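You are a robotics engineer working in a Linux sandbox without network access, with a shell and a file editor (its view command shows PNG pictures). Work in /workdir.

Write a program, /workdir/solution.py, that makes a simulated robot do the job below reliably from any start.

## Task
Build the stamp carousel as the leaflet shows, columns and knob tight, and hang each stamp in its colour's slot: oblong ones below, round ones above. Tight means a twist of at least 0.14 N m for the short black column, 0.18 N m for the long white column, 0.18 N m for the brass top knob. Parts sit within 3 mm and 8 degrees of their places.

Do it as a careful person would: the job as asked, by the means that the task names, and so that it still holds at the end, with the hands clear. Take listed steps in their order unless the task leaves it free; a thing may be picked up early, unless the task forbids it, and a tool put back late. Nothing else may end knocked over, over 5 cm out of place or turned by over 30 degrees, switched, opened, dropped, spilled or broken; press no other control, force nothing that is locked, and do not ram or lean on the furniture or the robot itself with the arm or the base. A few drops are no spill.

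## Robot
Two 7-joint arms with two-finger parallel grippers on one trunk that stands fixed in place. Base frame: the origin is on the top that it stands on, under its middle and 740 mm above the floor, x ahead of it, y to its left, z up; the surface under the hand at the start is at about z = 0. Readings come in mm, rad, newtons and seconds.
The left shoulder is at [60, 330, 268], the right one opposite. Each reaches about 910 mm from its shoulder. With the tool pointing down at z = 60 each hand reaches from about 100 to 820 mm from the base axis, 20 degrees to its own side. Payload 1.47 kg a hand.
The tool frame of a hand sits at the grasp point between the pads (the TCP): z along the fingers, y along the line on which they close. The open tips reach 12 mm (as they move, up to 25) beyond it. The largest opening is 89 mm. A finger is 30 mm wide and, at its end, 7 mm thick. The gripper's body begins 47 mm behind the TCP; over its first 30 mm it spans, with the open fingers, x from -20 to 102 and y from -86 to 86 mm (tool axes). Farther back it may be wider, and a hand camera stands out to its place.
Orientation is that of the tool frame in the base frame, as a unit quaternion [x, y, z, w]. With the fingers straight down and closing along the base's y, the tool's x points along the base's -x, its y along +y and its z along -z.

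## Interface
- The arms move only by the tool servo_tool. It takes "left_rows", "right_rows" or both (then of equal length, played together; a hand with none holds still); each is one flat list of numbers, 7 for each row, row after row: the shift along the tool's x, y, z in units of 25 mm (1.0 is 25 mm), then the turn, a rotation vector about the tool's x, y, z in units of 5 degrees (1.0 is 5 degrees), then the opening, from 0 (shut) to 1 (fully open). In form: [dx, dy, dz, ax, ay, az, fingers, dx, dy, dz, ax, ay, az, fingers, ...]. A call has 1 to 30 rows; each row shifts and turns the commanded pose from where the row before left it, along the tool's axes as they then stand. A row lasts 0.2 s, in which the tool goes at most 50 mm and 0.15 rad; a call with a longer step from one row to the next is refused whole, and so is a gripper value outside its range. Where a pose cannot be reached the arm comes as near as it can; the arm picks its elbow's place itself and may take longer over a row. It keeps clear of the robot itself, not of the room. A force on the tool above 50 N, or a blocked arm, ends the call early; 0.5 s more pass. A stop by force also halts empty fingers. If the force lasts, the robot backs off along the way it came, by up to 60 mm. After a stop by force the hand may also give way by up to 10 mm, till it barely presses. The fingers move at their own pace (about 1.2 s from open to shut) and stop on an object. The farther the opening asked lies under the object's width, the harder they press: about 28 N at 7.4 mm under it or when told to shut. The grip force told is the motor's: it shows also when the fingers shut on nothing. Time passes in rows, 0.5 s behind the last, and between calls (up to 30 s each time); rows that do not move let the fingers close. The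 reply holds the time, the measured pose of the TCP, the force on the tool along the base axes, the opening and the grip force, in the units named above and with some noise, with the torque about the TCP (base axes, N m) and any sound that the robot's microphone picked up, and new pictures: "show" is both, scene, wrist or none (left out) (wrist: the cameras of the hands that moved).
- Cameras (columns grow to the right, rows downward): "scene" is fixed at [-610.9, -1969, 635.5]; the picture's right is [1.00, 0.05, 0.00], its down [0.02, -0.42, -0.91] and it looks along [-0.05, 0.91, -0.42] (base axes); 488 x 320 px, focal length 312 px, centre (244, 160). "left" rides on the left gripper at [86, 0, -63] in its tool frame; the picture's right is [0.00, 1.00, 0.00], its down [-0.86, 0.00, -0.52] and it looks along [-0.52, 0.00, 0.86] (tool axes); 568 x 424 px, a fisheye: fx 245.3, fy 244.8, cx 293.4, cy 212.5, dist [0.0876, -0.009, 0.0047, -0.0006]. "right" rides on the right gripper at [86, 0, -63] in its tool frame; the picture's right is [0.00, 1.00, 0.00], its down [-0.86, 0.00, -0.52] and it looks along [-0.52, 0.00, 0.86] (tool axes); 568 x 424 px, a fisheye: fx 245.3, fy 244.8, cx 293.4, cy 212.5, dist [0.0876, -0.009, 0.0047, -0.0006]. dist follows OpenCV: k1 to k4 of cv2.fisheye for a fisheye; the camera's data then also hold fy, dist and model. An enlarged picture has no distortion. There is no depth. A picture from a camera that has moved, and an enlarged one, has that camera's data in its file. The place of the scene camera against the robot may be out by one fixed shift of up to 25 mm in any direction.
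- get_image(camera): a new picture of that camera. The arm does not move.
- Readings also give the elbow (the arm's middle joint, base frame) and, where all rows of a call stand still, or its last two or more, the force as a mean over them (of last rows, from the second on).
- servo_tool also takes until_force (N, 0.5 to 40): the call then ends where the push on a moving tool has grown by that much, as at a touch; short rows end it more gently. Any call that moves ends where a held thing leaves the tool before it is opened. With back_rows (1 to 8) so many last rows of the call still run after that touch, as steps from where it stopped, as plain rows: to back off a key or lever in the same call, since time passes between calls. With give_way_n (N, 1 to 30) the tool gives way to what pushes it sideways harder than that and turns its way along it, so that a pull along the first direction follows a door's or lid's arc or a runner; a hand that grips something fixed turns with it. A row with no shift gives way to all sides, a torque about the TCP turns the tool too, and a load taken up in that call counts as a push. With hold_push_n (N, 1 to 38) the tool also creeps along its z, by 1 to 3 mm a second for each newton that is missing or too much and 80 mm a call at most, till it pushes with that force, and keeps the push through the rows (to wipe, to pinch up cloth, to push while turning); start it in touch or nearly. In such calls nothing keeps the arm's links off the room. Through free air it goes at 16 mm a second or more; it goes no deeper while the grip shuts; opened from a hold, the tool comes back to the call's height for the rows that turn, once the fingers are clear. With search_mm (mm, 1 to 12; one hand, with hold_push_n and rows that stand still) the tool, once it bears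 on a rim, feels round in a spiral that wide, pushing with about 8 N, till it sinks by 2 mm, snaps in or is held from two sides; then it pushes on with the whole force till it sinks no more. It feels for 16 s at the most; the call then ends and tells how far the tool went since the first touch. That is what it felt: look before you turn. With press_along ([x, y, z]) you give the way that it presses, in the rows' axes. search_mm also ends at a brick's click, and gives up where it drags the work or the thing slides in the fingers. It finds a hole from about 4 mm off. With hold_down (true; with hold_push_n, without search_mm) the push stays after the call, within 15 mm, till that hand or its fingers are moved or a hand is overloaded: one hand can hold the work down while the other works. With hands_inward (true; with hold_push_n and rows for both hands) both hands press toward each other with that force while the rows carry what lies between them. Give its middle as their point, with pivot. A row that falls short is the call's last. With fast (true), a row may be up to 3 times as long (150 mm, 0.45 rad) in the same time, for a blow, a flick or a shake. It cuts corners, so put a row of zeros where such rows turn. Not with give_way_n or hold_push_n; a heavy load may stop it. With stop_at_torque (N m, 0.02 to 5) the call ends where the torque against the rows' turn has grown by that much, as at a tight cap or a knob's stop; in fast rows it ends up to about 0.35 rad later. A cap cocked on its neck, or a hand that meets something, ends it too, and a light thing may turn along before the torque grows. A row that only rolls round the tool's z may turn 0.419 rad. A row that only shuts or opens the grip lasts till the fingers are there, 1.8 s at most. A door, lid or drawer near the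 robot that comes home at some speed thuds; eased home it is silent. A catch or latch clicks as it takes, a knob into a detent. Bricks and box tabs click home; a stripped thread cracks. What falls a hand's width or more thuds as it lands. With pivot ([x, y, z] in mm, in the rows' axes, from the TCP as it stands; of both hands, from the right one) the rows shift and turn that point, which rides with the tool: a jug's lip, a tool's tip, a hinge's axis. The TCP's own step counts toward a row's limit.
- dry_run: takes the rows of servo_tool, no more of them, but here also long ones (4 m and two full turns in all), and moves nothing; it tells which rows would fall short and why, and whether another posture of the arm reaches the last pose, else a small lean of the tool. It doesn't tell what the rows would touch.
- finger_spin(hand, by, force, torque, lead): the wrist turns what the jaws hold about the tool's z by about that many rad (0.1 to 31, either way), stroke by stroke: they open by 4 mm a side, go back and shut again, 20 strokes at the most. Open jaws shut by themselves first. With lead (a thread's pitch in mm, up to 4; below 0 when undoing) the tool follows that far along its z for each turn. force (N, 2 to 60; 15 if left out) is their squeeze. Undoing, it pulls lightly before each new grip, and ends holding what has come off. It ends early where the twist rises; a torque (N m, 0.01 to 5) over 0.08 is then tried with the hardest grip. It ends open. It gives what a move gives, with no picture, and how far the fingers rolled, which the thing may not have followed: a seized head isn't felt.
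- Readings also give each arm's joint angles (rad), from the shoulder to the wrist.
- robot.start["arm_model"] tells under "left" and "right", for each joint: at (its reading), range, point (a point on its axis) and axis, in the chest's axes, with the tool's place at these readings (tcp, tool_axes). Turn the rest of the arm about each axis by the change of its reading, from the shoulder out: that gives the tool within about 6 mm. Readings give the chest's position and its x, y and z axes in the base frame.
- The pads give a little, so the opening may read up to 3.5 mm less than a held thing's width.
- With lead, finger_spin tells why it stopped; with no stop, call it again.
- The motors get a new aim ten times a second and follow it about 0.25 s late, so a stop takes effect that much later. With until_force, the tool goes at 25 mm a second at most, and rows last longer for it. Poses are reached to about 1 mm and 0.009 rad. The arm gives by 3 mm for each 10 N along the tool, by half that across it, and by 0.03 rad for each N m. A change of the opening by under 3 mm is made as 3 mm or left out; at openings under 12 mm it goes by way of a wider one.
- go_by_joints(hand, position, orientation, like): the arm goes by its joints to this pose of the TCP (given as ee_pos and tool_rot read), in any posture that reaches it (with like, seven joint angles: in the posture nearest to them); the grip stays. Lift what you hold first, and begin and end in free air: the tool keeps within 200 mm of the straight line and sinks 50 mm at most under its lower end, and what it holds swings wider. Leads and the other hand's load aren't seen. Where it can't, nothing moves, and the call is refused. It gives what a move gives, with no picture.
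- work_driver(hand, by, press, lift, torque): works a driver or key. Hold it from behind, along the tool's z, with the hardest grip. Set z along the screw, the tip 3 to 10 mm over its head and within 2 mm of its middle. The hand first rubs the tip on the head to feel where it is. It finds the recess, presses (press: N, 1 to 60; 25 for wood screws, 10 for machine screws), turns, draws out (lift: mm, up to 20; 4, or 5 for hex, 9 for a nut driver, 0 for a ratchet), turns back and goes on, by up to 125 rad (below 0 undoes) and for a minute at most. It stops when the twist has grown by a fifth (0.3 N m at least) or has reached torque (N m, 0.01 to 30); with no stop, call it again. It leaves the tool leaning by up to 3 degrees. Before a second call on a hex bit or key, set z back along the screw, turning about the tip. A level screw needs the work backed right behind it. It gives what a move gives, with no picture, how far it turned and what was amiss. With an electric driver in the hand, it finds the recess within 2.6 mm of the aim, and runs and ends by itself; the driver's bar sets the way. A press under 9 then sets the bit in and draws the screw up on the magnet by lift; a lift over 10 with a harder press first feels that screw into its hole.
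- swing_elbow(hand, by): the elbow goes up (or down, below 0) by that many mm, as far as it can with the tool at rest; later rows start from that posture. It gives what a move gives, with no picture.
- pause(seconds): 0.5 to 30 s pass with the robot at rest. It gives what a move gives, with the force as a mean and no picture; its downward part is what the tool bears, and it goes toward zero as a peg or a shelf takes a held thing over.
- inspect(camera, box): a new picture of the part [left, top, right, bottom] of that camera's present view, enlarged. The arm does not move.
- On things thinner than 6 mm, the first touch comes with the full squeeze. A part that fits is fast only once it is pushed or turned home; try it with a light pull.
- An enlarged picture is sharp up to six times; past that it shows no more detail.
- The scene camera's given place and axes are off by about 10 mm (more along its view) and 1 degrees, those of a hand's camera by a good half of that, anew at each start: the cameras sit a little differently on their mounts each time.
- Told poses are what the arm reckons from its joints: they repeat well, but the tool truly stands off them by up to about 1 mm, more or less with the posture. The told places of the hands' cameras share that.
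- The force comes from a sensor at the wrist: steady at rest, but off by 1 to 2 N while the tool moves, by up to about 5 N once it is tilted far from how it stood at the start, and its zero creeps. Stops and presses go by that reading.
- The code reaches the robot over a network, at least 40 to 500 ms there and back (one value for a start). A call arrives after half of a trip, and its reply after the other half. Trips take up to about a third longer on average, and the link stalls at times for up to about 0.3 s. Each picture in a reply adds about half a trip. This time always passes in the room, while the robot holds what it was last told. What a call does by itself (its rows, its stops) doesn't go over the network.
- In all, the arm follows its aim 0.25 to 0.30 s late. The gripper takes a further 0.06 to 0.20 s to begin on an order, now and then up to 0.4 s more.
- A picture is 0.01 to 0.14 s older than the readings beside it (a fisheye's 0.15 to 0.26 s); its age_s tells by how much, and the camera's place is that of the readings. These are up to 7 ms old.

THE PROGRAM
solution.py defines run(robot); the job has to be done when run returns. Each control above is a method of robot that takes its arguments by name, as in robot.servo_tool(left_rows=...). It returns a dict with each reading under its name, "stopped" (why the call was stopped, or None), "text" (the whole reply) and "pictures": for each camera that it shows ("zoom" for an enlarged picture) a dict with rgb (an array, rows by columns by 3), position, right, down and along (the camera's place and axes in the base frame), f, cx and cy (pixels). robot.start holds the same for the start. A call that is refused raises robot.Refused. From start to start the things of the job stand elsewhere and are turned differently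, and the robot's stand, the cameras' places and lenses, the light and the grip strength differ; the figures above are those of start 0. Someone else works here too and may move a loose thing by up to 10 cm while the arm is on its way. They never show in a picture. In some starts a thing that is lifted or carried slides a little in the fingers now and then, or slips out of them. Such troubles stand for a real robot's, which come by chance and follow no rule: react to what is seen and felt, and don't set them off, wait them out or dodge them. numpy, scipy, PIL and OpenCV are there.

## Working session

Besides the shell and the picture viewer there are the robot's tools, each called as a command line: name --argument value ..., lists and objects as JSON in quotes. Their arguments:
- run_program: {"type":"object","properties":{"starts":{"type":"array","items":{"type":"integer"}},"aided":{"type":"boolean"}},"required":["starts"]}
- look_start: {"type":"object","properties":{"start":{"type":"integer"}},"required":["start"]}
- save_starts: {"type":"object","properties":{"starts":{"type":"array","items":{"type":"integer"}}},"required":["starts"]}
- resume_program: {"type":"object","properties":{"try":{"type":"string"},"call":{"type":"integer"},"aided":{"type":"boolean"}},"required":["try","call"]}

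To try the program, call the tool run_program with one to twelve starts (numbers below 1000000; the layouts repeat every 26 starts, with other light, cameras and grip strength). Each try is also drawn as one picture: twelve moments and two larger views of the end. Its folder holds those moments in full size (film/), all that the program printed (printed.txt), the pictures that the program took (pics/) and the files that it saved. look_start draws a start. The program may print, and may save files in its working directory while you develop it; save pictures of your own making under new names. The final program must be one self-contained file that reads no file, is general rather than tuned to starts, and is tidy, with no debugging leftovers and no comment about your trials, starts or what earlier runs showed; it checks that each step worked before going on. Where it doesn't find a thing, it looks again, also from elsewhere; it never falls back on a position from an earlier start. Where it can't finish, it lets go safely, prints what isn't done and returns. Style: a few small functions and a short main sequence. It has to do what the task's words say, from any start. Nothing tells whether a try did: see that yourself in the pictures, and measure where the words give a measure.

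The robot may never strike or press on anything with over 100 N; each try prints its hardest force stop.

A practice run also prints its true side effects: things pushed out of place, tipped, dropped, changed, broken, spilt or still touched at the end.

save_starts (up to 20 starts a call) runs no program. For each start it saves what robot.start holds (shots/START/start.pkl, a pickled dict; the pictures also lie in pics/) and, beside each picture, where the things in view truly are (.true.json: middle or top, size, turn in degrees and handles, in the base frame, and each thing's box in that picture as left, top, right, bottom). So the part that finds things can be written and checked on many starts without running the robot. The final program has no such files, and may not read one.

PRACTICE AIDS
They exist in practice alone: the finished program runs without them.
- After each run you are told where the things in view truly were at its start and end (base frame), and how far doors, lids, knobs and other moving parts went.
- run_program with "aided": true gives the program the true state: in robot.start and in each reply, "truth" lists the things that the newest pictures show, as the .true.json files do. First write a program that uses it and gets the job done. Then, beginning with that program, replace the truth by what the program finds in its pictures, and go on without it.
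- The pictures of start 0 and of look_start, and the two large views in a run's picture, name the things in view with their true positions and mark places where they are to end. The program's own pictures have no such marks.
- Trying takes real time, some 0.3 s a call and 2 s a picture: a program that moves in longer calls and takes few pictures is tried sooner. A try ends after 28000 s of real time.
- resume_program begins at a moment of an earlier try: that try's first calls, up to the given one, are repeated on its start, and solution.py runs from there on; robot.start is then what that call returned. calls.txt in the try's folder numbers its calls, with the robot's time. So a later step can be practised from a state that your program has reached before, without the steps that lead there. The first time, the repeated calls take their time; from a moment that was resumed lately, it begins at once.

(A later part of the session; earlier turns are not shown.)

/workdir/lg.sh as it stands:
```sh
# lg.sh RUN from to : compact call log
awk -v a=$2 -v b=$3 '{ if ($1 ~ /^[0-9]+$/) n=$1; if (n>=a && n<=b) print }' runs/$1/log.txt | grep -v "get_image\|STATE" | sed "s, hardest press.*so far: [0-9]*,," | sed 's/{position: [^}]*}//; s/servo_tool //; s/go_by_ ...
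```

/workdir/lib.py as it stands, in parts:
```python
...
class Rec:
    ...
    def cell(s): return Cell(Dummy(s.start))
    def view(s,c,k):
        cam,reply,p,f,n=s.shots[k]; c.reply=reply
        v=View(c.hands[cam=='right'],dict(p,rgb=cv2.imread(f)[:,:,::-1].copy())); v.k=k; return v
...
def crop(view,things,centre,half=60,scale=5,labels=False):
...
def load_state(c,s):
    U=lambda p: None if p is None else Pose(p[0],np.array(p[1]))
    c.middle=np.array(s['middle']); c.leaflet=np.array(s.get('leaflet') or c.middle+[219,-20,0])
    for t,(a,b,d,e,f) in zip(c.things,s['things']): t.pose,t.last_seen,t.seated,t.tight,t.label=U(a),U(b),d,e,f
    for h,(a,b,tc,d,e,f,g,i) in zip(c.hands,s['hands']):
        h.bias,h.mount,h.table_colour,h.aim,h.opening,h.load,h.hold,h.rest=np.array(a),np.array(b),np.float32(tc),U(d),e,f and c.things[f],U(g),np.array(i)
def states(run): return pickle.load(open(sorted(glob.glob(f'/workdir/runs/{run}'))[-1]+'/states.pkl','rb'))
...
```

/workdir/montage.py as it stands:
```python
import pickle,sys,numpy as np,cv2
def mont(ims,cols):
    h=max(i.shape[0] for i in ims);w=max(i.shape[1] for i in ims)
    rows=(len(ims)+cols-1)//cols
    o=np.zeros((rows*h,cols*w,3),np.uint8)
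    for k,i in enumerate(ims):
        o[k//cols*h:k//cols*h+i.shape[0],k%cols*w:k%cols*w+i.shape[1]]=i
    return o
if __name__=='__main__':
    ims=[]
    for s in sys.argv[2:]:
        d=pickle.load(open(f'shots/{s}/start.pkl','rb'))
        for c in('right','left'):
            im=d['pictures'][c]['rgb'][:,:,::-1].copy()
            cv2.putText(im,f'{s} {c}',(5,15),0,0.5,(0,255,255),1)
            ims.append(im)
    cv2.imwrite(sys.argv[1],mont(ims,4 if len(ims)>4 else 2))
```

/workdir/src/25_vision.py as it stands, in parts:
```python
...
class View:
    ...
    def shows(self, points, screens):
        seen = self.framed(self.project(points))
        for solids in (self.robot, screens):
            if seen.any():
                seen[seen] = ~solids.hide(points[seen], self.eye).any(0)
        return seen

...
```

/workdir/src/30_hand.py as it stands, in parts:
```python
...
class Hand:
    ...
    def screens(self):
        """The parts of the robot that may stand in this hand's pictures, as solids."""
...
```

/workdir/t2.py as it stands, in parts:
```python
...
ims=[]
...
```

```bash
cd /workdir; W=190 sh lg.sh 050_start98 56 118 | grep -v "^[0-9]* [0-9.]* go"; echo; W=190 sh lg.sh 050_start99 84 290 | grep -v "^[0-9]* [0-9.]* go" | grep "^#\|TOUCH\|spin"
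```

```text
# leaflet [221. -20.   0.]
# search short black column [118.2 115.5  12.6] ax[-0.6  0.8  0. ] yaw 0 lab 0.0 0.65* 0.61 0.61 0.61 0.59 0.59 0.59 0.40 0.39 0.38 0.30 0.29 0.26 0.17 0.16
# search large disc [279.6 482.8   0. ] ax[0. 0. 1.] yaw 25 lab 0.0 0.65* 0.07 0.05
# search long white column [441.3 191.3  12.6] ax[ 0.5 -0.9  0. ] yaw 0 lab 0.0 0.77* 0.36 0.16 0.11 0.09
# search red oblong stamp [ 428.8 -344.8    0. ] ax[0. 0. 1.] yaw -1 lab 0.2 0.59* 0.59 0.59 0.59 0.59 0.58 0.58 0.58 0.58 0.55 0.54 0.54 0.54 0.54 0.54 0.54 0.53 0.53 0.30 0.29 0.25 0.17 0.
# search orange oblong stamp [ 259.6 -156.     0. ] ax[0. 0. 1.] yaw 80 lab 1.6 0.64*
# search yellow oblong stamp [ 189.9 -377.     0. ] ax[0. 0. 1.] yaw -115 lab 1.3 0.73* 0.32 0.11
# search green oblong stamp [ 285.8 -355.1    0. ] ax[0. 0. 1.] yaw 29 lab 0.9 0.65* 0.31 0.18 0.08
# search teal oblong stamp [427.9 264.6   0. ] ax[0. 0. 1.] yaw 81 lab 3.4 0.70*
# search blue oblong stamp [262.8 -21.1   0. ] ax[0. 0. 1.] yaw -107 lab 5.7 0.70* 0.33 0.21
# search purple oblong stamp [488.   44.8  -0. ] ax[0. 0. 1.] yaw -169 lab 8.2 0.63* 0.62 0.62 0.62 0.62 0.62 0.62 0.62 0.61
# search black oblong stamp [ 487.4 -111.     0. ] ax[0. 0. 1.] yaw -177 lab 5.9 0.55* 0.55* 0.55 0.55 0.55 0.55 0.54 0.54 0.54 0.54 0.54 0.54 0.53 0.53 0.53 0.53 0.53 0.53 0.38 0.36 0.35 0.
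# search small disc [566.2 467.2   0. ] ax[0. 0. 1.] yaw 140 lab 0.0 0.60* 0.60 0.60 0.60 0.60 0.59 0.59 0.57 0.56 0.19 0.18 0.14
# search brass knob [275.  243.4   0. ] ax[0. 0. 1.] yaw 0 lab 0.0 0.73*
# search red round stamp [361.7 -90.5   0. ] ax[0. 0. 1.] yaw -17 lab 0.0 0.60* 0.59 0.59 0.59 0.58 0.58 0.58 0.58 0.57 0.40
# search white round stamp [ 374.7 -164.1    0. ] ax[0. 0. 1.] yaw 0 lab 0.0 0.54* 0.53 0.53 0.53 0.53 0.53 0.52 0.52 0.52 0.51 0.51 0.51 0.51 0.51 0.50 0.50 0.50 0.49 0.19 0.18 0.18 0.15 0.
# search green round stamp [ 398.2 -245.5    0. ] ax[0. 0. 1.] yaw 0 lab 0.0 0.67* 0.42
# search yellow round stamp [118.1 -58.7   0. ] ax[0. 0. 1.] yaw 0 lab 0.0 0.83* 0.53
# search blue round stamp [331.  -26.8   0. ] ax[0. 0. 1.] yaw 0 lab 0.0 0.73* 0.45
# search black round stamp [ 320.5 -259.8    0. ] ax[0. 0. 1.] yaw 0 lab 0.0 0.74* 0.40
# == take short black column left at [118.2 115.5  12.6] open 43 hold axis [-1.0, -0.0, 0.0] d -90
59 107.1 L {n:1,o:43} p[198.1,545.0,356.2] F[-0.3,0.0,-0.5] w42.9
# fit check_target short black column q0.85 d[-0.8 -1.1  0. ] w[ 0.  0. -0.] at[117.4 114.4  12.6]
64 114.6 L {n:1,d:[0.4,1.3,-0.3],o:43} p[93.6,114.8,107.8] F[-0.3,0.1,-0.7] w42.9
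65 118.3 L {uf:3,n:3,d:[0.0,-0.0,77.8],o:43} p[106.4,123.9,31.9] F[-0.2,-0.1,-0.7] w42.9
# fit check_target short black column q0.27 d[-0.2  1.   0. ] w[ 0.   0.  -3.3] at[115.7 114.4  12.6]
# search short black column [146.2  62.9  12.6] ax[-0.5  0.8  0. ] yaw 0 lab 0.0 0.65* 0.31 0.26 0.21
# !! Trying again:the short black column is not where it was.
# == back_off 
68 120.7 L {n:2,d:[0.0,0.0,-40.0],o:43} p[99.0,119.5,71.2] F[-0.6,0.3,-0.6] w42.9
# == take short black column left at [146.2  62.9  12.6] open 43 hold axis [-1.0, 0.0, 0.0] d -90
69 121.5 L {n:1,o:43} p[99.2,119.2,71.3] F[-0.2,0.1,-0.7] w42.9
# fit check_target short black column q0.85 d[ 0.5 -1.3  0. ] w[0.  0.  0.1] at[146.8  61.6  12.6]
73 125.8 L {n:1,d:[1.4,0.2,0.0],o:43} p[139.0,73.3,110.0] F[-0.1,0.3,-0.5] w42.9
74 129.7 L {uf:3,n:3,d:[0.0,0.0,83.5],o:43} p[139.2,73.3,26.8] F[-0.2,0.4,-0.3] w42.9
# fit check_target short black column q0.75 d[0.4 0.2 0. ] w[0.  0.  0.4] at[147.4  61.9  12.6]
77 132.3 L {n:1,o:0} p[139.2,73.3,26.9] F[-0.3,0.2,-0.3] w25.5
78 133.7 L {n:4,d:[0.0,0.0,-85.0],o:0} p[138.8,74.0,111.4] F[0.1,0.4,-1.2] w25.5
# == hand_over short black column left
# fit check_hold short black column q0.71 d[0.  0.1 0. ] w[-0.  0.  0.] at[ 329.8 -100.4  150.1]
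82 139.3 R {n:1,o:46} p[313.5,-354.9,356.2] F[-0.4,-0.3,-0.1] w46.5
84 144.6 R {uf:4,n:3,d:[-0.0,0.0,75.0],o:46} p[328.1,-144.1,194.6] F[-0.5,-1.5,0.9] w46.5
85 146.0 R {n:1,o:0} p[328.2,-144.3,194.7] F[-0.5,-1.9,0.8] w26.1
86 147.3 L {n:1,o:48} p[330.5,-100.3,170.1] F[-0.5,1.4,-0.3] w48.0
87 148.3 L {n:2,d:[0.0,0.0,-60.0],o:48} p[329.7,-57.7,212.3] F[-0.7,1.4,-0.1] w48.0
# == seat short black column right
91 157.8 R {n:1,d:[1.8,0.1,0.0],o:0} p[317.9,113.5,137.0] F[-0.3,-0.6,-0.1] w26.1
# DROP short black column [ 1.   1.5 50. ]
92 158.8 R {n:1,o:32} p[318.0,113.8,138.1] F[-0.1,-0.4,0.0] w31.5
93 160.2 R {n:1,o:0} p[318.0,113.8,138.0] F[-0.2,-0.4,-0.1] w0.0
# !! Trying again:the short black column slipped out of the fingers.
# == back_off 
94 161.4 R {n:1,o:14} p[318.0,113.7,138.0] F[-0.2,-0.5,-0.3] w14.1
95 162.3 R {n:2,d:[0.0,0.0,-40.0],o:14} p[318.0,113.1,177.5] F[-0.3,-0.6,-0.7] w14.1
# == locate short black column
# fit find_on_carousel short black column q0.37 d[ 0.5 -0.1 -2.5] w[-0.2  0.1  0. ] at[319.1 111.   21.5]
# == take short black column left at [319.1 111.   21.5] open 44 hold axis [0.0, 0.0, -1.0] d 170
109 181.9 L {n:1,o:44} p[320.4,112.6,204.4] F[-0.7,0.4,-0.8] w44.1
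# fit check_target short black column q0.42 d[ 1.3 -0.5  0. ] w[0. 0. 0.] at[320.3 110.5  21.5]
113 187.4 L {n:1,d:[1.3,-0.4,0.0],o:44} p[320.6,110.2,152.3] F[-0.4,0.5,-0.5] w44.1
114 190.7 L {uf:3,n:3,d:[0.0,-0.0,68.0],o:44} p[320.6,110.5,83.8] F[-0.2,0.4,-0.3] w44.1
# fit check_target short black column q0.18 d[ 5.  -3.8  0. ] w[0. 0. 0.] at[325.4 106.7  21.5]
# search short black column LOST 0.31 0.31 0.26 0.26 0.25 0.25 0.25 0.25 0.25 0.25 0.24 0.24 0.24 0.24 0.22 0.22 0.21 0.21
# !! Trying again:the short black column is not where it was.
# == back_off 
117 193.3 L {n:2,d:[0.0,0.0,-40.0],o:44} p[321.1,110.2,124.7] F[-0.5,0.4,-0.5] w44.1
# == locate short black column

# fit check_target short black column q0.83 d[0.3 1.5 0. ] w[ 0.  -0.  -0.8] at[227.1 -95.7  12.7]
# fit check_target short black column q0.28 d[-0.8  0.6  0. ] w[-0.   0.   0.6] at[226.2 -95.3  12.7]
# search short black column [ 287.6 -125.6   12.6] ax[ 1.  -0.3  0. ] yaw 0 lab 0.0 0.70* 0.43 0.27 0.24 0.21
# !! Trying again:the short black column is not where it was.
# == back_off 
# == take short black column right at [ 287.6 -125.6   12.6] open 43 hold axis [-1.0, 0.0, 0.0] d -90
# fit check_target short black column q0.76 d[ 0.7 -0.6  0. ] w[ 0.   0.  -0.4] at[ 288.3 -125.9   12.6]
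# fit check_target short black column q0.68 d[-0.5 -0.2  0. ] w[0.  0.  0.1] at[ 287.8 -126.2   12.6]
# == hand_over short black column right
# fit check_hold short black column q0.76 d[ 0.  -0.2  0. ] w[0. 0. 0.] at[409.9  -0.2 150.1]
# == seat short black column left
# DROP short black column [ 1.   1.5 50. ]
# !! Trying again:the short black column slipped out of the fingers.
# == back_off 
# == locate short black column
# fit find_on_carousel short black column q0.25 d[ 0.2  0.1 -1.6] w[ 0. -0. -0.] at[267.3 162.8  22.4]
# fit settle short black column q0.51 d[4.  1.9 0. ] w[ 0.   0.  -1.2] at[280.3 174.8  24.6]
# fit settle short black column q0.51 d[-0.9  1.3  3.9] w[-1.3 -0.6 -0. ] at[279.8 174.7  24.1]
# fit settle short black column q0.38 d[-1.1 -1.8  0. ] w[0.  0.  1.9] at[327.7 218.4  24.6]
# fit settle short black column q0.43 d[-3.6 -1.3  1. ] w[ 3.1 -1.4  0. ] at[328.2 219.1  21.7]
# fit settle short black column q0.39 d[-1.1 -2.6  0. ] w[ 0.   0.  -5.1] at[324.8 220.9  24.6]
# fit settle short black column q0.44 d[ 0.5 -0.5  3.1] w[-5.7  5.5  0. ] at[325.  220.3  22.1]
# fit settle short black column q0.34 d[-0.7  1.7  0. ] w[0. 0. 0.] at[311.3 189.5  12. ]
# fit settle short black column q0.31 d[-0.4  2.  -2.1] w[ 0.4 -1.2  0. ] at[312.3 190.    9.9]
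# fit settle short black column q0.27 d[-0.2  0.2  0. ] w[0. 0. 0.] at[296.9 183.   12. ]
# fit settle short black column q0.30 d[-1.6  1.4 -6.3] w[2.9 4.6 0. ] at[293.  185.7   5.8]
# fit settle short black column q0.27 d[ 0.5 -1.1  0. ] w[0. 0. 0.] at[282.5 186.7  12. ]
# fit settle short black column q0.30 d[ 0.6 -2.  -1.8] w[-3.1 -2.6  0. ] at[284.1 184.1  10.3]
# search short black column [280.3 174.8  24.6] ax[0.7 0.7 0. ] yaw 0 lab 0.0 0.51* 0.51 0.44 0.43 0.39 0.38 0.30 0.30 0.30 0.29 0.28 0.27 0.27 0.26 0.26 0.25 0.25 0.24 0.23 0.23 0.21 0.21 0
# == take short black column left at [280.3 174.8  24.6] open 43 hold axis [-1.0, 0.0, 0.0] d -90
# fit check_target short black column q0.55 d[0.3 1.  0. ] w[ 0.   0.  -0.1] at[280.5 175.8  24.6]
# fit check_target short black column q0.61 d[-0.5 -1.1  0. ] w[0.  0.  0.2] at[280.1 174.6  24.6]
141 321.1 finger_spin L {by:31,force:15,torque:0.35,lead:1.25} p[299.8,171.9,64.7] F[-0.1,-0.4,0.0] w0.0 j[0.92,-0.32,-0.37,2.89,-0.28,0.54,-0.19] fingers rolled:1.745 strokes:2 stopped:the 
152 337.3 finger_spin L {by:31,force:15,torque:0.35,lead:1.25} p[299.6,172.3,64.9] F[-0.4,-0.2,-0.3] w0.0 j[0.96,-0.33,-0.42,2.9,-0.31,0.54,-0.45] fingers rolled:0.0 strokes:0 stopped:the ja
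163 353.5 finger_spin L {by:31,force:15,torque:0.35,lead:1.25} p[299.5,172.0,64.8] F[-0.1,-0.5,-0.3] w0.0 j[0.99,-0.33,-0.46,2.89,-0.34,0.55,-0.71] fingers rolled:0.0 strokes:0 stopped:the j
174 369.8 finger_spin L {by:31,force:15,torque:0.35,lead:1.25} p[299.7,172.0,64.6] F[-0.3,-0.3,-0.5] w0.0 j[1.03,-0.34,-0.51,2.89,-0.37,0.55,-0.97] fingers rolled:0.0 strokes:0 stopped:the j
185 386.1 finger_spin L {by:31,force:15,torque:0.35,lead:1.25} p[299.9,172.1,64.4] F[-0.3,-0.8,-0.2] w0.0 j[1.07,-0.34,-0.55,2.89,-0.4,0.56,-1.23] fingers rolled:0.0 strokes:0 stopped:the ja
# !! Trying again:the short black column does not get tight.
# == back_off 
# == take short black column left at [280.  174.8  24.6] open 43 hold axis [-1.0, 0.0, -0.0] d -0
# fit check_target short black column q0.16 d[0.2 1.3 0. ] w[-0.  -0.   1.5] at[280.7 175.5  24.6]
# search short black column LOST 0.30 0.30 0.29 0.29 0.24 0.24 0.21 0.21 0.21 0.21 0.19 0.19 0.19 0.19 0.08 0.08 0.00 0.00 0.00 0.00 0.00
# !! Trying again:the short black column is not where it was.
# == back_off 
# == locate short black column
# fit find_on_carousel short black column q0.28 d[-0.1  0.   0.5] w[0.  0.2 0. ] at[266.9 162.8  24.5]
# fit settle short black column q0.40 d[1.7 0.8 0. ] w[ 0.   0.  -2.1] at[272.6 180.8  24.6]
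# fit settle short black column q0.41 d[-1.3 -1.4  1.4] w[-1.4 -4.6 -0. ] at[272.5 180.6  25.8]
# fit settle short black column q0.33 d[-3.3 -0.9  0. ] w[ 0.   0.  -2.5] at[341.7 175.5  24.6]
# fit settle short black column q0.35 d[ 3.6 -1.   3.6] w[-2.7 -5.3 -0. ] at[341.3 175.3  31.1]
# fit settle short black column q0.29 d[0.3 0.1 0. ] w[0.  0.  2.1] at[259.6 213.3  24.6]
# fit settle short black column q0.33 d[ 6.5  0.1 -0.3] w[ 1.1 -4.8  0. ] at[259.4 213.8  33.7]
# fit settle short black column q0.14 d[-0.7 -0.6  0. ] w[0. 0. 0.] at[236.4 107.2  12. ]
# fit settle short black column q0.15 d[ 1.7 -0.5  0.5] w[-4.7  2.5  0. ] at[237.4 104.7  12.7]
# fit settle short black column q0.29 d[-0.3  0.8  0. ] w[0. 0. 0.] at[291.8 158.6  12. ]
# fit settle short black column q0.29 d[-0.7  0.1  3.1] w[-0.9  0.9  0. ] at[290.8 157.4  15.1]
# fit settle short black column q0.28 d[ 0.3 -0.4  0. ] w[0. 0. 0.] at[307.3 187.3  12. ]
# fit settle short black column q0.28 d[-0.4 -1.   1.3] w[-2.1  0.7  0. ] at[306.4 185.7  13.3]
# search short black column [ -49.7 -186.    12.6] ax[0. 1. 0.] yaw 0 lab 0.0 0.57* 0.57* 0.56 0.56 0.56 0.56 0.56 0.56 0.56 0.56 0.55 0.55 0.55 0.55 0.53 0.53 0.53 0.53 0.50 0.50 0.39 0.39 
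# == take short black column right at [ -49.7 -186.    12.6] open 43 hold axis [-1.0, 0.0, -0.0] d -90
# fit check_target short black column q0.05 d[-0.5 -1.   0. ] w[0.  0.  0.3] at[ -50.1 -187.    12.6]
# search short black column LOST 0.55 0.55 0.50 0.50 0.49 0.49 0.47 0.47 0.44 0.44 0.43 0.43 0.38 0.38 0.35 0.35 0.29 0.29 0.00 0.00 0.00 0.00 0.00 0.00
# !! Trying again:the short black column is not where it was.
# == back_off 
# == locate short black column
# search short black column LOST 0.39 0.39 0.33 0.32 0.32 0.32 0.32 0.31 0.31 0.31 0.31 0.31 0.30 0.30 0.30 0.30 0.30 0.30 0.29 0.29 0.29 0.29 0.29 0.29 0.29 0.29 0.29 0.28 0.28 0.28 0.28 0.
# search short black column LOST 0.17 0.17 0.14 0.13 0.11 0.11 0.00 0.00
# fit settle short black column q0.51 d[-4.2 -2.8  0. ] w[ 0.   0.  -7.1] at[353.2 160.2  24.6]
# fit settle short black column q0.42 d[-4.8  3.1  0. ] w[ 0.   0.  -9.2] at[351.7 140.2  24.6]
# fit settle short black column q0.46 d[-0.5  0.8  0. ] w[ 0.   0.  -3.1] at[248.6 190.3  24.6]
# fit settle short black column q0.45 d[ 0.6 -0.4  0.4] w[-0.8 -2.  -0. ] at[249.5 188.6  26.3]
# fit settle short black column q0.33 d[2.2 0.  0. ] w[0. 0. 0.] at[179.3 157.8  12. ]
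# fit settle short black column q0.32 d[ 1.2 -0.4  0.7] w[ 1.7 -2.7  0. ] at[179.8 158.3  12.8]
# fit settle short black column q0.42 d[-7.5 -7.8  0. ] w[0. 0. 0.] at[334.5 135.   12. ]
# fit settle short black column q0.28 d[-2.   0.8  0. ] w[0. 0. 0.] at[195.1 178.6  12. ]
# fit settle short black column q0.34 d[-1.9 -0.6 -0.7] w[-2.9  1.8  0. ] at[194.2 175.6  11.4]
# search short black column LOST 0.46 0.45 0.41 0.39 0.39 0.39 0.39 0.39 0.38 0.37 0.37 0.35 0.35 0.35 0.35 0.34 0.34 0.34 0.34 0.34 0.34 0.33 0.33 0.31 0.31 0.29 0.29 0.25 0.25 0.24 0.24 0.
# fit settle short black column q0.35 d[-1.2  1.6  0. ] w[0.  0.  4.4] at[337.9 165.6  24.6]
# fit settle short black column q0.39 d[-2.5  1.6  3.5] w[ 4.6  6.  -0. ] at[336.  166.5  18.9]
# fit settle short black column q0.34 d[-2.5 -1.7  0. ] w[ 0.   0.  -2.2] at[355.8 163.8  24.6]
# fit settle short black column q0.34 d[-0.8 -2.   1.2] w[-0.7  3.5  0. ] at[356.8 164.7  21.9]
# fit settle short black column q0.34 d[ 0.5 -1.1  0. ] w[0.  0.  0.9] at[250.9 197.4  24.6]
# fit settle short black column q0.35 d[2.3 0.5 0.4] w[ 0.  -0.8  0. ] at[250.7 198.3  27.3]
# fit settle short black column q0.12 d[ 2.2 -1.1  0. ] w[0. 0. 0.] at[179.3 156.7  12. ]
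# fit settle short black column q0.13 d[ 1.6 -4.5 -1.3] w[-5.6 -2.6  0. ] at[180.  150.3  10.9]
# fit settle short black column q0.30 d[0.7 0.8 0. ] w[0. 0. 0.] at[287.8 178.6  12. ]
# fit settle short black column q0.32 d[-0.2  0.6 -0.9] w[0.8 3.4 0. ] at[285.  178.8  11.1]
# fit settle short black column q0.23 d[0.4 0.2 0. ] w[0. 0. 0.] at[317.5 138.   12. ]
# fit settle short black column q0.28 d[ 0.3  1.  -1.3] w[ 2.8 -4.7  0. ] at[319.9 140.3  10.9]
# search short black column [336.  166.5  18.9] ax[-1.   0.2  0.1] yaw -13 lab 0.0 0.39* 0.35 0.35 0.34 0.28 0.26 0.26 0.25 0.15 0.13 0.13 0.13 0.13 0.13 0.12 0.12 0.12 0.06 0.06 0.03 0.03 0
# == take short black column left at [336.  166.5  18.9] open 35 hold axis [-0.99, -0.02, -0.1] d 0
# fit check_target short black column q0.30 d[2.4 0.5 0. ] w[-0.   0.  -1.5] at[338.2 166.2  18.9]
282 564.5 L {uf:3,n:3,d:[0.0,-0.0,69.9],o:35} p[322.8,162.7,52.0] F[-0.2,-0.1,0.4] w34.8 TOUCH3
# !! Trying again:the fingers touched something on their way to the short black column.
# == back_off 
# == take short black column left at [338.2 166.2  18.9] open 35 hold axis [-0.99, -0.02, -0.1] d 0
# fit check_target short black column q0.27 d[ 0.5 -0.1  0. ] w[ 0.  -0.   0.3] at[338.7 166.3  18.9]
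# search short black column LOST 
# !! Trying again:the short black column is not where it was.
# == back_off 
# == locate short black column
```

```bash
cd /workdir; python3 t76.py 050_start98 050_start99 050_start97 050_start95; grep -h "fit find_on_carousel short" runs/04[5-7]*/log.txt | awk '{print $7}' | sort | tr '\n' ' '; grep -h "fit find_on_carousel" runs/050_start9[57]/log.txt; python3 t76.py 050_start98:95 050_start99:118:203
```

```text
050_start98 95 short black column 4 views truth ([325.0, 170.0, 28.0], 102, 59)
050_start98 117 short black column 4 views truth ([325.0, 170.0, 28.0], 102, 59)
050_start98 138 short black column 4 views truth ([325.0, 170.0, 28.0], 102, 59)
050_start98 159 short black column 4 views truth ([325.0, 170.0, 28.0], 102, 59)
050_start98 180 short black column 4 views truth ([325.0, 170.0, 28.0], 102, 59)
050_start98 201 short black column 4 views truth ([325.0, 170.0, 28.0], 102, 59)
050_start98 222 short black column 4 views truth ([325.0, 170.0, 28.0], 102, 59)
050_start98 243 short black column 4 views truth ([325.0, 170.0, 28.0], 102, 59)
050_start99 118 short black column 4 views truth None
050_start99 202 short black column 4 views truth None
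050_start99 221 short black column 16 views truth None
050_start99 288 short black column 8 views truth None
050_start99 358 short black column 4 views truth None
050_start97 88 short black column 8 views truth ([304.0, 95.0, 58.0], 4, 35)
050_start97 129 short black column 4 views truth ([399.0, -40.0, 13.0], 90, 131)
050_start97 186 short black column 4 views truth ([318.0, 62.0, 72.0], 0, 2)
050_start97 301 long white column 4 views truth None
050_start95 85 short black column 4 views truth None
050_start95 219 long white column 4 views truth None
q0.63 q0.64 q0.66 q0.66 q0.66 q0.68 q0.69 q0.71 q0.71 q0.71 q0.73 q0.75 # fit find_on_carousel short black column q0.49 d[0.1 0.1 2.9] w[ 0.  -0.2 -0. ] at[317.  112.2  26.9]
# fit find_on_carousel short black column q0.68 d[ 0.4  0.6 -1.3] w[ 0.2 -0.  -0. ] at[317.2 112.8  22.7]
# fit find_on_carousel large disc q0.56 d[-1.2  0.9  0. ] w[ 0.   0.  -0.1] at[317.6 113.2  86. ]
# fit find_on_carousel large disc q0.59 d[0.2 0.3 0. ] w[ 0.  0. -0.] at[317.8 112.9  86. ]
# fit find_on_carousel long white column q0.53 d[ 0.7 -1.   3. ] w[-0. -0.  0.] at[316.8 112.2 105. ]
# fit find_on_carousel long white column q0.53 d[ 1.  -1.7 -0.3] w[-0.2 -0.1 -0. ] at[316.  111.9 101.7]
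# fit find_on_carousel short black column q0.23 d[ 0.7 -0.2 -0.7] w[ 0.2  0.1 -0. ] at[319.2  63.4  23.3]
# fit find_on_carousel short black column q0.24 d[ 0.1  0.3 -2. ] w[-0.3 -0.6 -0. ] at[319.1  63.6  22. ]
# fit find_on_carousel short black column q0.18 d[ 0.3 -0.  -1.9] w[-0.2  0.1  0. ] at[318.9  63.4  22.1]
# fit find_on_carousel short black column q0.52 d[ 0.3 -0.   3.4] w[ 0.  -0.1  0. ] at[319.   63.5  27.4]
# fit find_on_carousel short black column q0.70 d[-0.3 -0.2 -0.8] w[ 0.3 -0.1  0. ] at[318.4  63.4  23.2]
# fit find_on_carousel large disc q0.57 d[ 0.1 -0.2  0. ] w[ 0.   0.  -0.2] at[318.7  63.4  86. ]
# fit find_on_carousel large disc q0.63 d[0.2 0.4 0. ] w[0.  0.  0.1] at[319.1  63.3  86. ]
# fit find_on_carousel long white column q0.52 d[-0.3 -0.5  3. ] w[ 0.2  0.1 -0. ] at[318.8  63.6 105. ]
# fit find_on_carousel long white column q0.70 d[ 0.7 -0.4 -0.5] w[ 0.2  0.2 -0. ] at[318.8  62.7 101.5]
050_start98 95 short black column 4 views truth ([325.0, 170.0, 28.0], 102, 59)
   1s 0.63 [326. 169.  26.] 102 | 0.52 [326. 170.  25.] 90 | 0.50 [326. 147.  24.] 87 | 0.45 [326. 146.  25.] 90 |
050_start99 118 short black column 4 views truth None
   1s 0.51 [311. 205.  25.] 90 | 0.51 [311. 204.  24.] 91 | 0.44 [300. 186.  26.] 85 | 0.43 [292. 196.  21.] 91 |
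```

View /workdir/v/a.png

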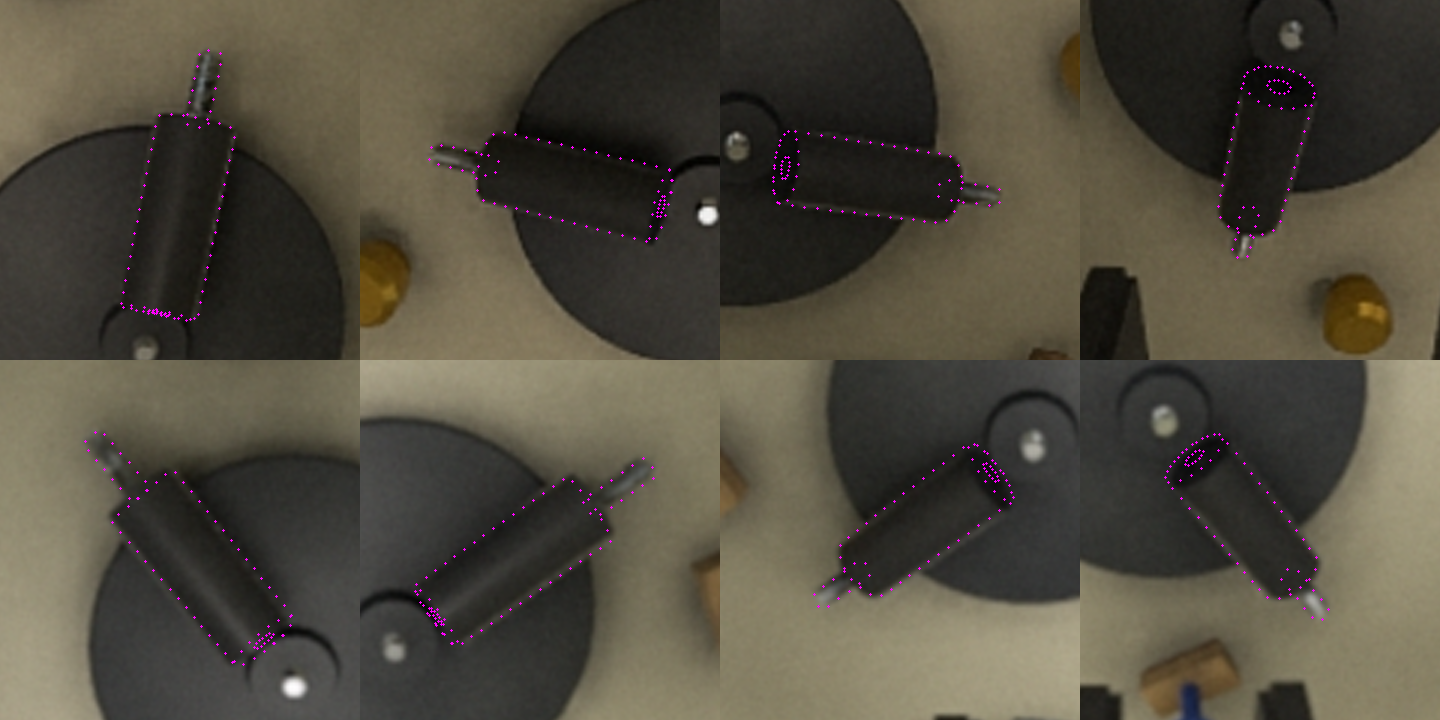

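```bash
cd /workdir; cat > t80.py <<'E'
# t80.py RUN from to x y z [x y z]: views of points
from lib import *
import sys
r=Rec(sys.argv[1]); a,b=map(int,sys.argv[2:4]); S=states(sys.argv[1]); c=r.cell(); load_state(c,S[max(k for k in S if isinstance(k,int) and k<=a)])
vs=[r.view(c,k) for k in range(len(r.shots)) if a<r.shots[k][4]<=b]; ims=[]; H=int(os.environ.get('H',90))
for m in np.array(sys.argv[4:],float).reshape(-1,3):
    for v in (sorted(vs,key=lambda v:np.linalg.norm(v.eye-m)-1000*v.shows(m[None],c.screens())[0])*4)[:4]:
        im=crop(v,[],m,H,180//H).copy(); cv2.drawMarker(im,(180,180),(255,0,255),0,8); ims.append(im)
cv2.imwrite('v/a.png',np.vstack([np.hstack(ims[k:k+4]) for k in range(0,len(ims),4)]))
E
python3 t80.py 050_start99 202 219 300 170 20 -50 -150 12; cp v/a.png v/b.png;  python3 t80.py 050_start99 288 330 300 170 20; python3 -c "
import cv2,numpy as np;cv2.imwrite('v/a.png',np.vstack([cv2.imread('v/b.png'),cv2.imread('v/a.png')]))"; sh lg.sh 050_start99 288 432 | grep "^#\|TOUCH" | grep -v "fit settle" | cut -c1-140
```

```text
# == locate short black column
# search short black column LOST 0.40 0.39 0.38 0.32 0.30 0.30 0.30 0.29 0.29 0.29 0.28 0.28 0.27 0.27 0.26 0.25 0.25 0.24 0.24 0.23 0.23 0.
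# search short black column [276.4 191.3  28.3] ax[ 0.9 -0.4 -0.1] yaw -28 lab 0.0 0.58* 0.54 0.37 0.35 0.34 0.34 0.31 0.31 0.31 0.31 0.30 0
# == take short black column left at [276.4 191.3  28.3] open 37 hold axis [-1.0, 0.0, 0.08] d 180
# fit check_target short black column q0.62 d[-0.1 -0.1  0. ] w[-0.   0.  -0.1] at[276.4 191.3  28.3]
# fit check_target short black column q0.64 d[-0.4 -0.4  0. ] w[ 0.  -0.   0.5] at[275.8 190.6  28.3]
# == set_down short black column left
# fit check_hold short black column q0.52 d[0.  0.6 0. ] w[-0.  0.  0.] at[ 285.3 -151.5  102.4]
327 655.2 L {uf:3,n:15,d:[-0.1,0.1,28.0],o:0} p[265.8,-109.4,27.5] F[-0.6,-0.2,-0.3] w25.5 TOUCH15
# == take short black column right at [ 285.2 -151.1   17.5] open 43 hold axis [-1.0, -0.0, 0.08] d 180
# fit check_target short black column q0.85 d[ 0.1 -0.3  0. ] w[0.  0.  0.1] at[ 285.4 -151.4   17.5]
# fit check_target short black column q0.69 d[ 0.8 -1.9  0. ] w[-0.   0.   0.1] at[ 286.2 -153.3   17.5]
# == hand_over short black column right
# fit check_hold short black column q0.70 d[ 0.  -0.2  0. ] w[-0.  0.  0.] at[410.2  -3.4 153.1]
# == seat short black column left
# DROP short black column [-0.1 -0.7 50. ]
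# !! Trying again:the short black column slipped out of the fingers.
# == back_off 
# == locate short black column
# fit find_on_carousel short black column q0.16 d[-0.6 -0.  -1. ] w[-0.2  0.3  0. ] at[266.3 162.6  23. ]
# search short black column [295.7 307.4  12.6] ax[ 1.  -0.1  0. ] yaw 0 lab 0.0 0.69* 0.54 0.42 0.40 0.28 0.26 0.22
# == take short black column left at [295.7 307.4  12.6] open 37 hold axis [-1.0, -0.0, -0.0] d 90
# fit check_target short black column q0.82 d[-0.5 -0.7  0. ] w[ 0.   0.  -0.7] at[295.3 307.   12.6]
# fit check_target short black column q0.68 d[-0.5  0.3  0. ] w[0.  0.  0.5] at[294.7 307.1  12.6]
# == hand_over short black column left
# fit check_hold short black column q0.72 d[ 0.  -0.4  0. ] w[ 0. -0. -0.] at[409.4  -2.6 146.7]
# == seat short black column right
# DROP short black column [-1.1  0.5 30. ]
# == seat short black column right
# fit check_hold short black column q0.42 d[-6. -0. -3.] w[  0.1 -23.4  -0. ] at[259.8 145.7  80.1]
# fit check_carousel base q0.47 d[-0.6 -0.   0. ] w[0. 0. 0.] at[266.5 162.7   0. ]
# == set_down short black column right
# fit check_hold short black column q0.41 d[ 0.3 -0.1  6.2] w[-0.1 -0.1  0. ] at[166.1 -34.9  79.7]
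403 795.9 R {uf:3,n:15,d:[-11.2,-0.0,25.7],o:0} p[171.1,-41.9,80.2] F[0.3,0.4,0.7] w25.5 TOUCH3
# !! Trying again:something is in the way of the short black column.
# == back_off 
# == set_down short black column right
# fit check_hold short black column q0.41 d[-2.8  0.  -1.4] w[ 0.  -7.9 -0. ] at[ 291.5 -119.1   85.4]
409 807.3 R {uf:3,n:15,d:[-11.2,-0.0,25.7],o:0} p[293.9,-120.3,80.0] F[0.6,0.5,0.9] w25.5 TOUCH6
# !! Trying again:something is in the way of the short black column.
# == back_off 
# == leave 
# == set_down short black column right
# fit check_hold short black column q0.36 d[ 0.  -0.1  0. ] w[-0. -0.  0.] at[ 342.1 -237.    85. ]
415 819.2 R {uf:3,n:15,d:[-14.6,-0.0,23.9],o:0} p[340.0,-245.9,76.6] F[0.6,0.6,1.2] w25.5 TOUCH8
# !! Trying again:something is in the way of the short black column.
# == back_off 
# == leave 
# == set_down short black column right
# fit check_hold short black column q0.45 d[ 0.  -0.1  0. ] w[-0. -0.  0.] at[ 442. -112.   85.]
422 834.1 R {uf:3,n:15,d:[-14.6,-0.0,23.9],o:0} p[436.2,-116.4,76.8] F[0.4,0.4,1.4] w25.5 TOUCH8
# !! Trying again:something is in the way of the short black column.
# == back_off 
# == leave 
# == set_down short black column right
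# fit check_hold short black column q0.45 d[ 0.  -0.1  0. ] w[ 0.  0. -0.] at[442.4  88.   85.1]
429 847.6 R {uf:3,n:15,d:[-14.6,-0.0,23.9],o:0} p[438.3,80.3,76.9] F[0.5,0.3,1.2] w25.5 TOUCH8
# !! Not done:short black column, large disc, long white column, red oblong stamp, orange oblong stamp, yellow oblong stamp, green oblong st
# real time 1009
```

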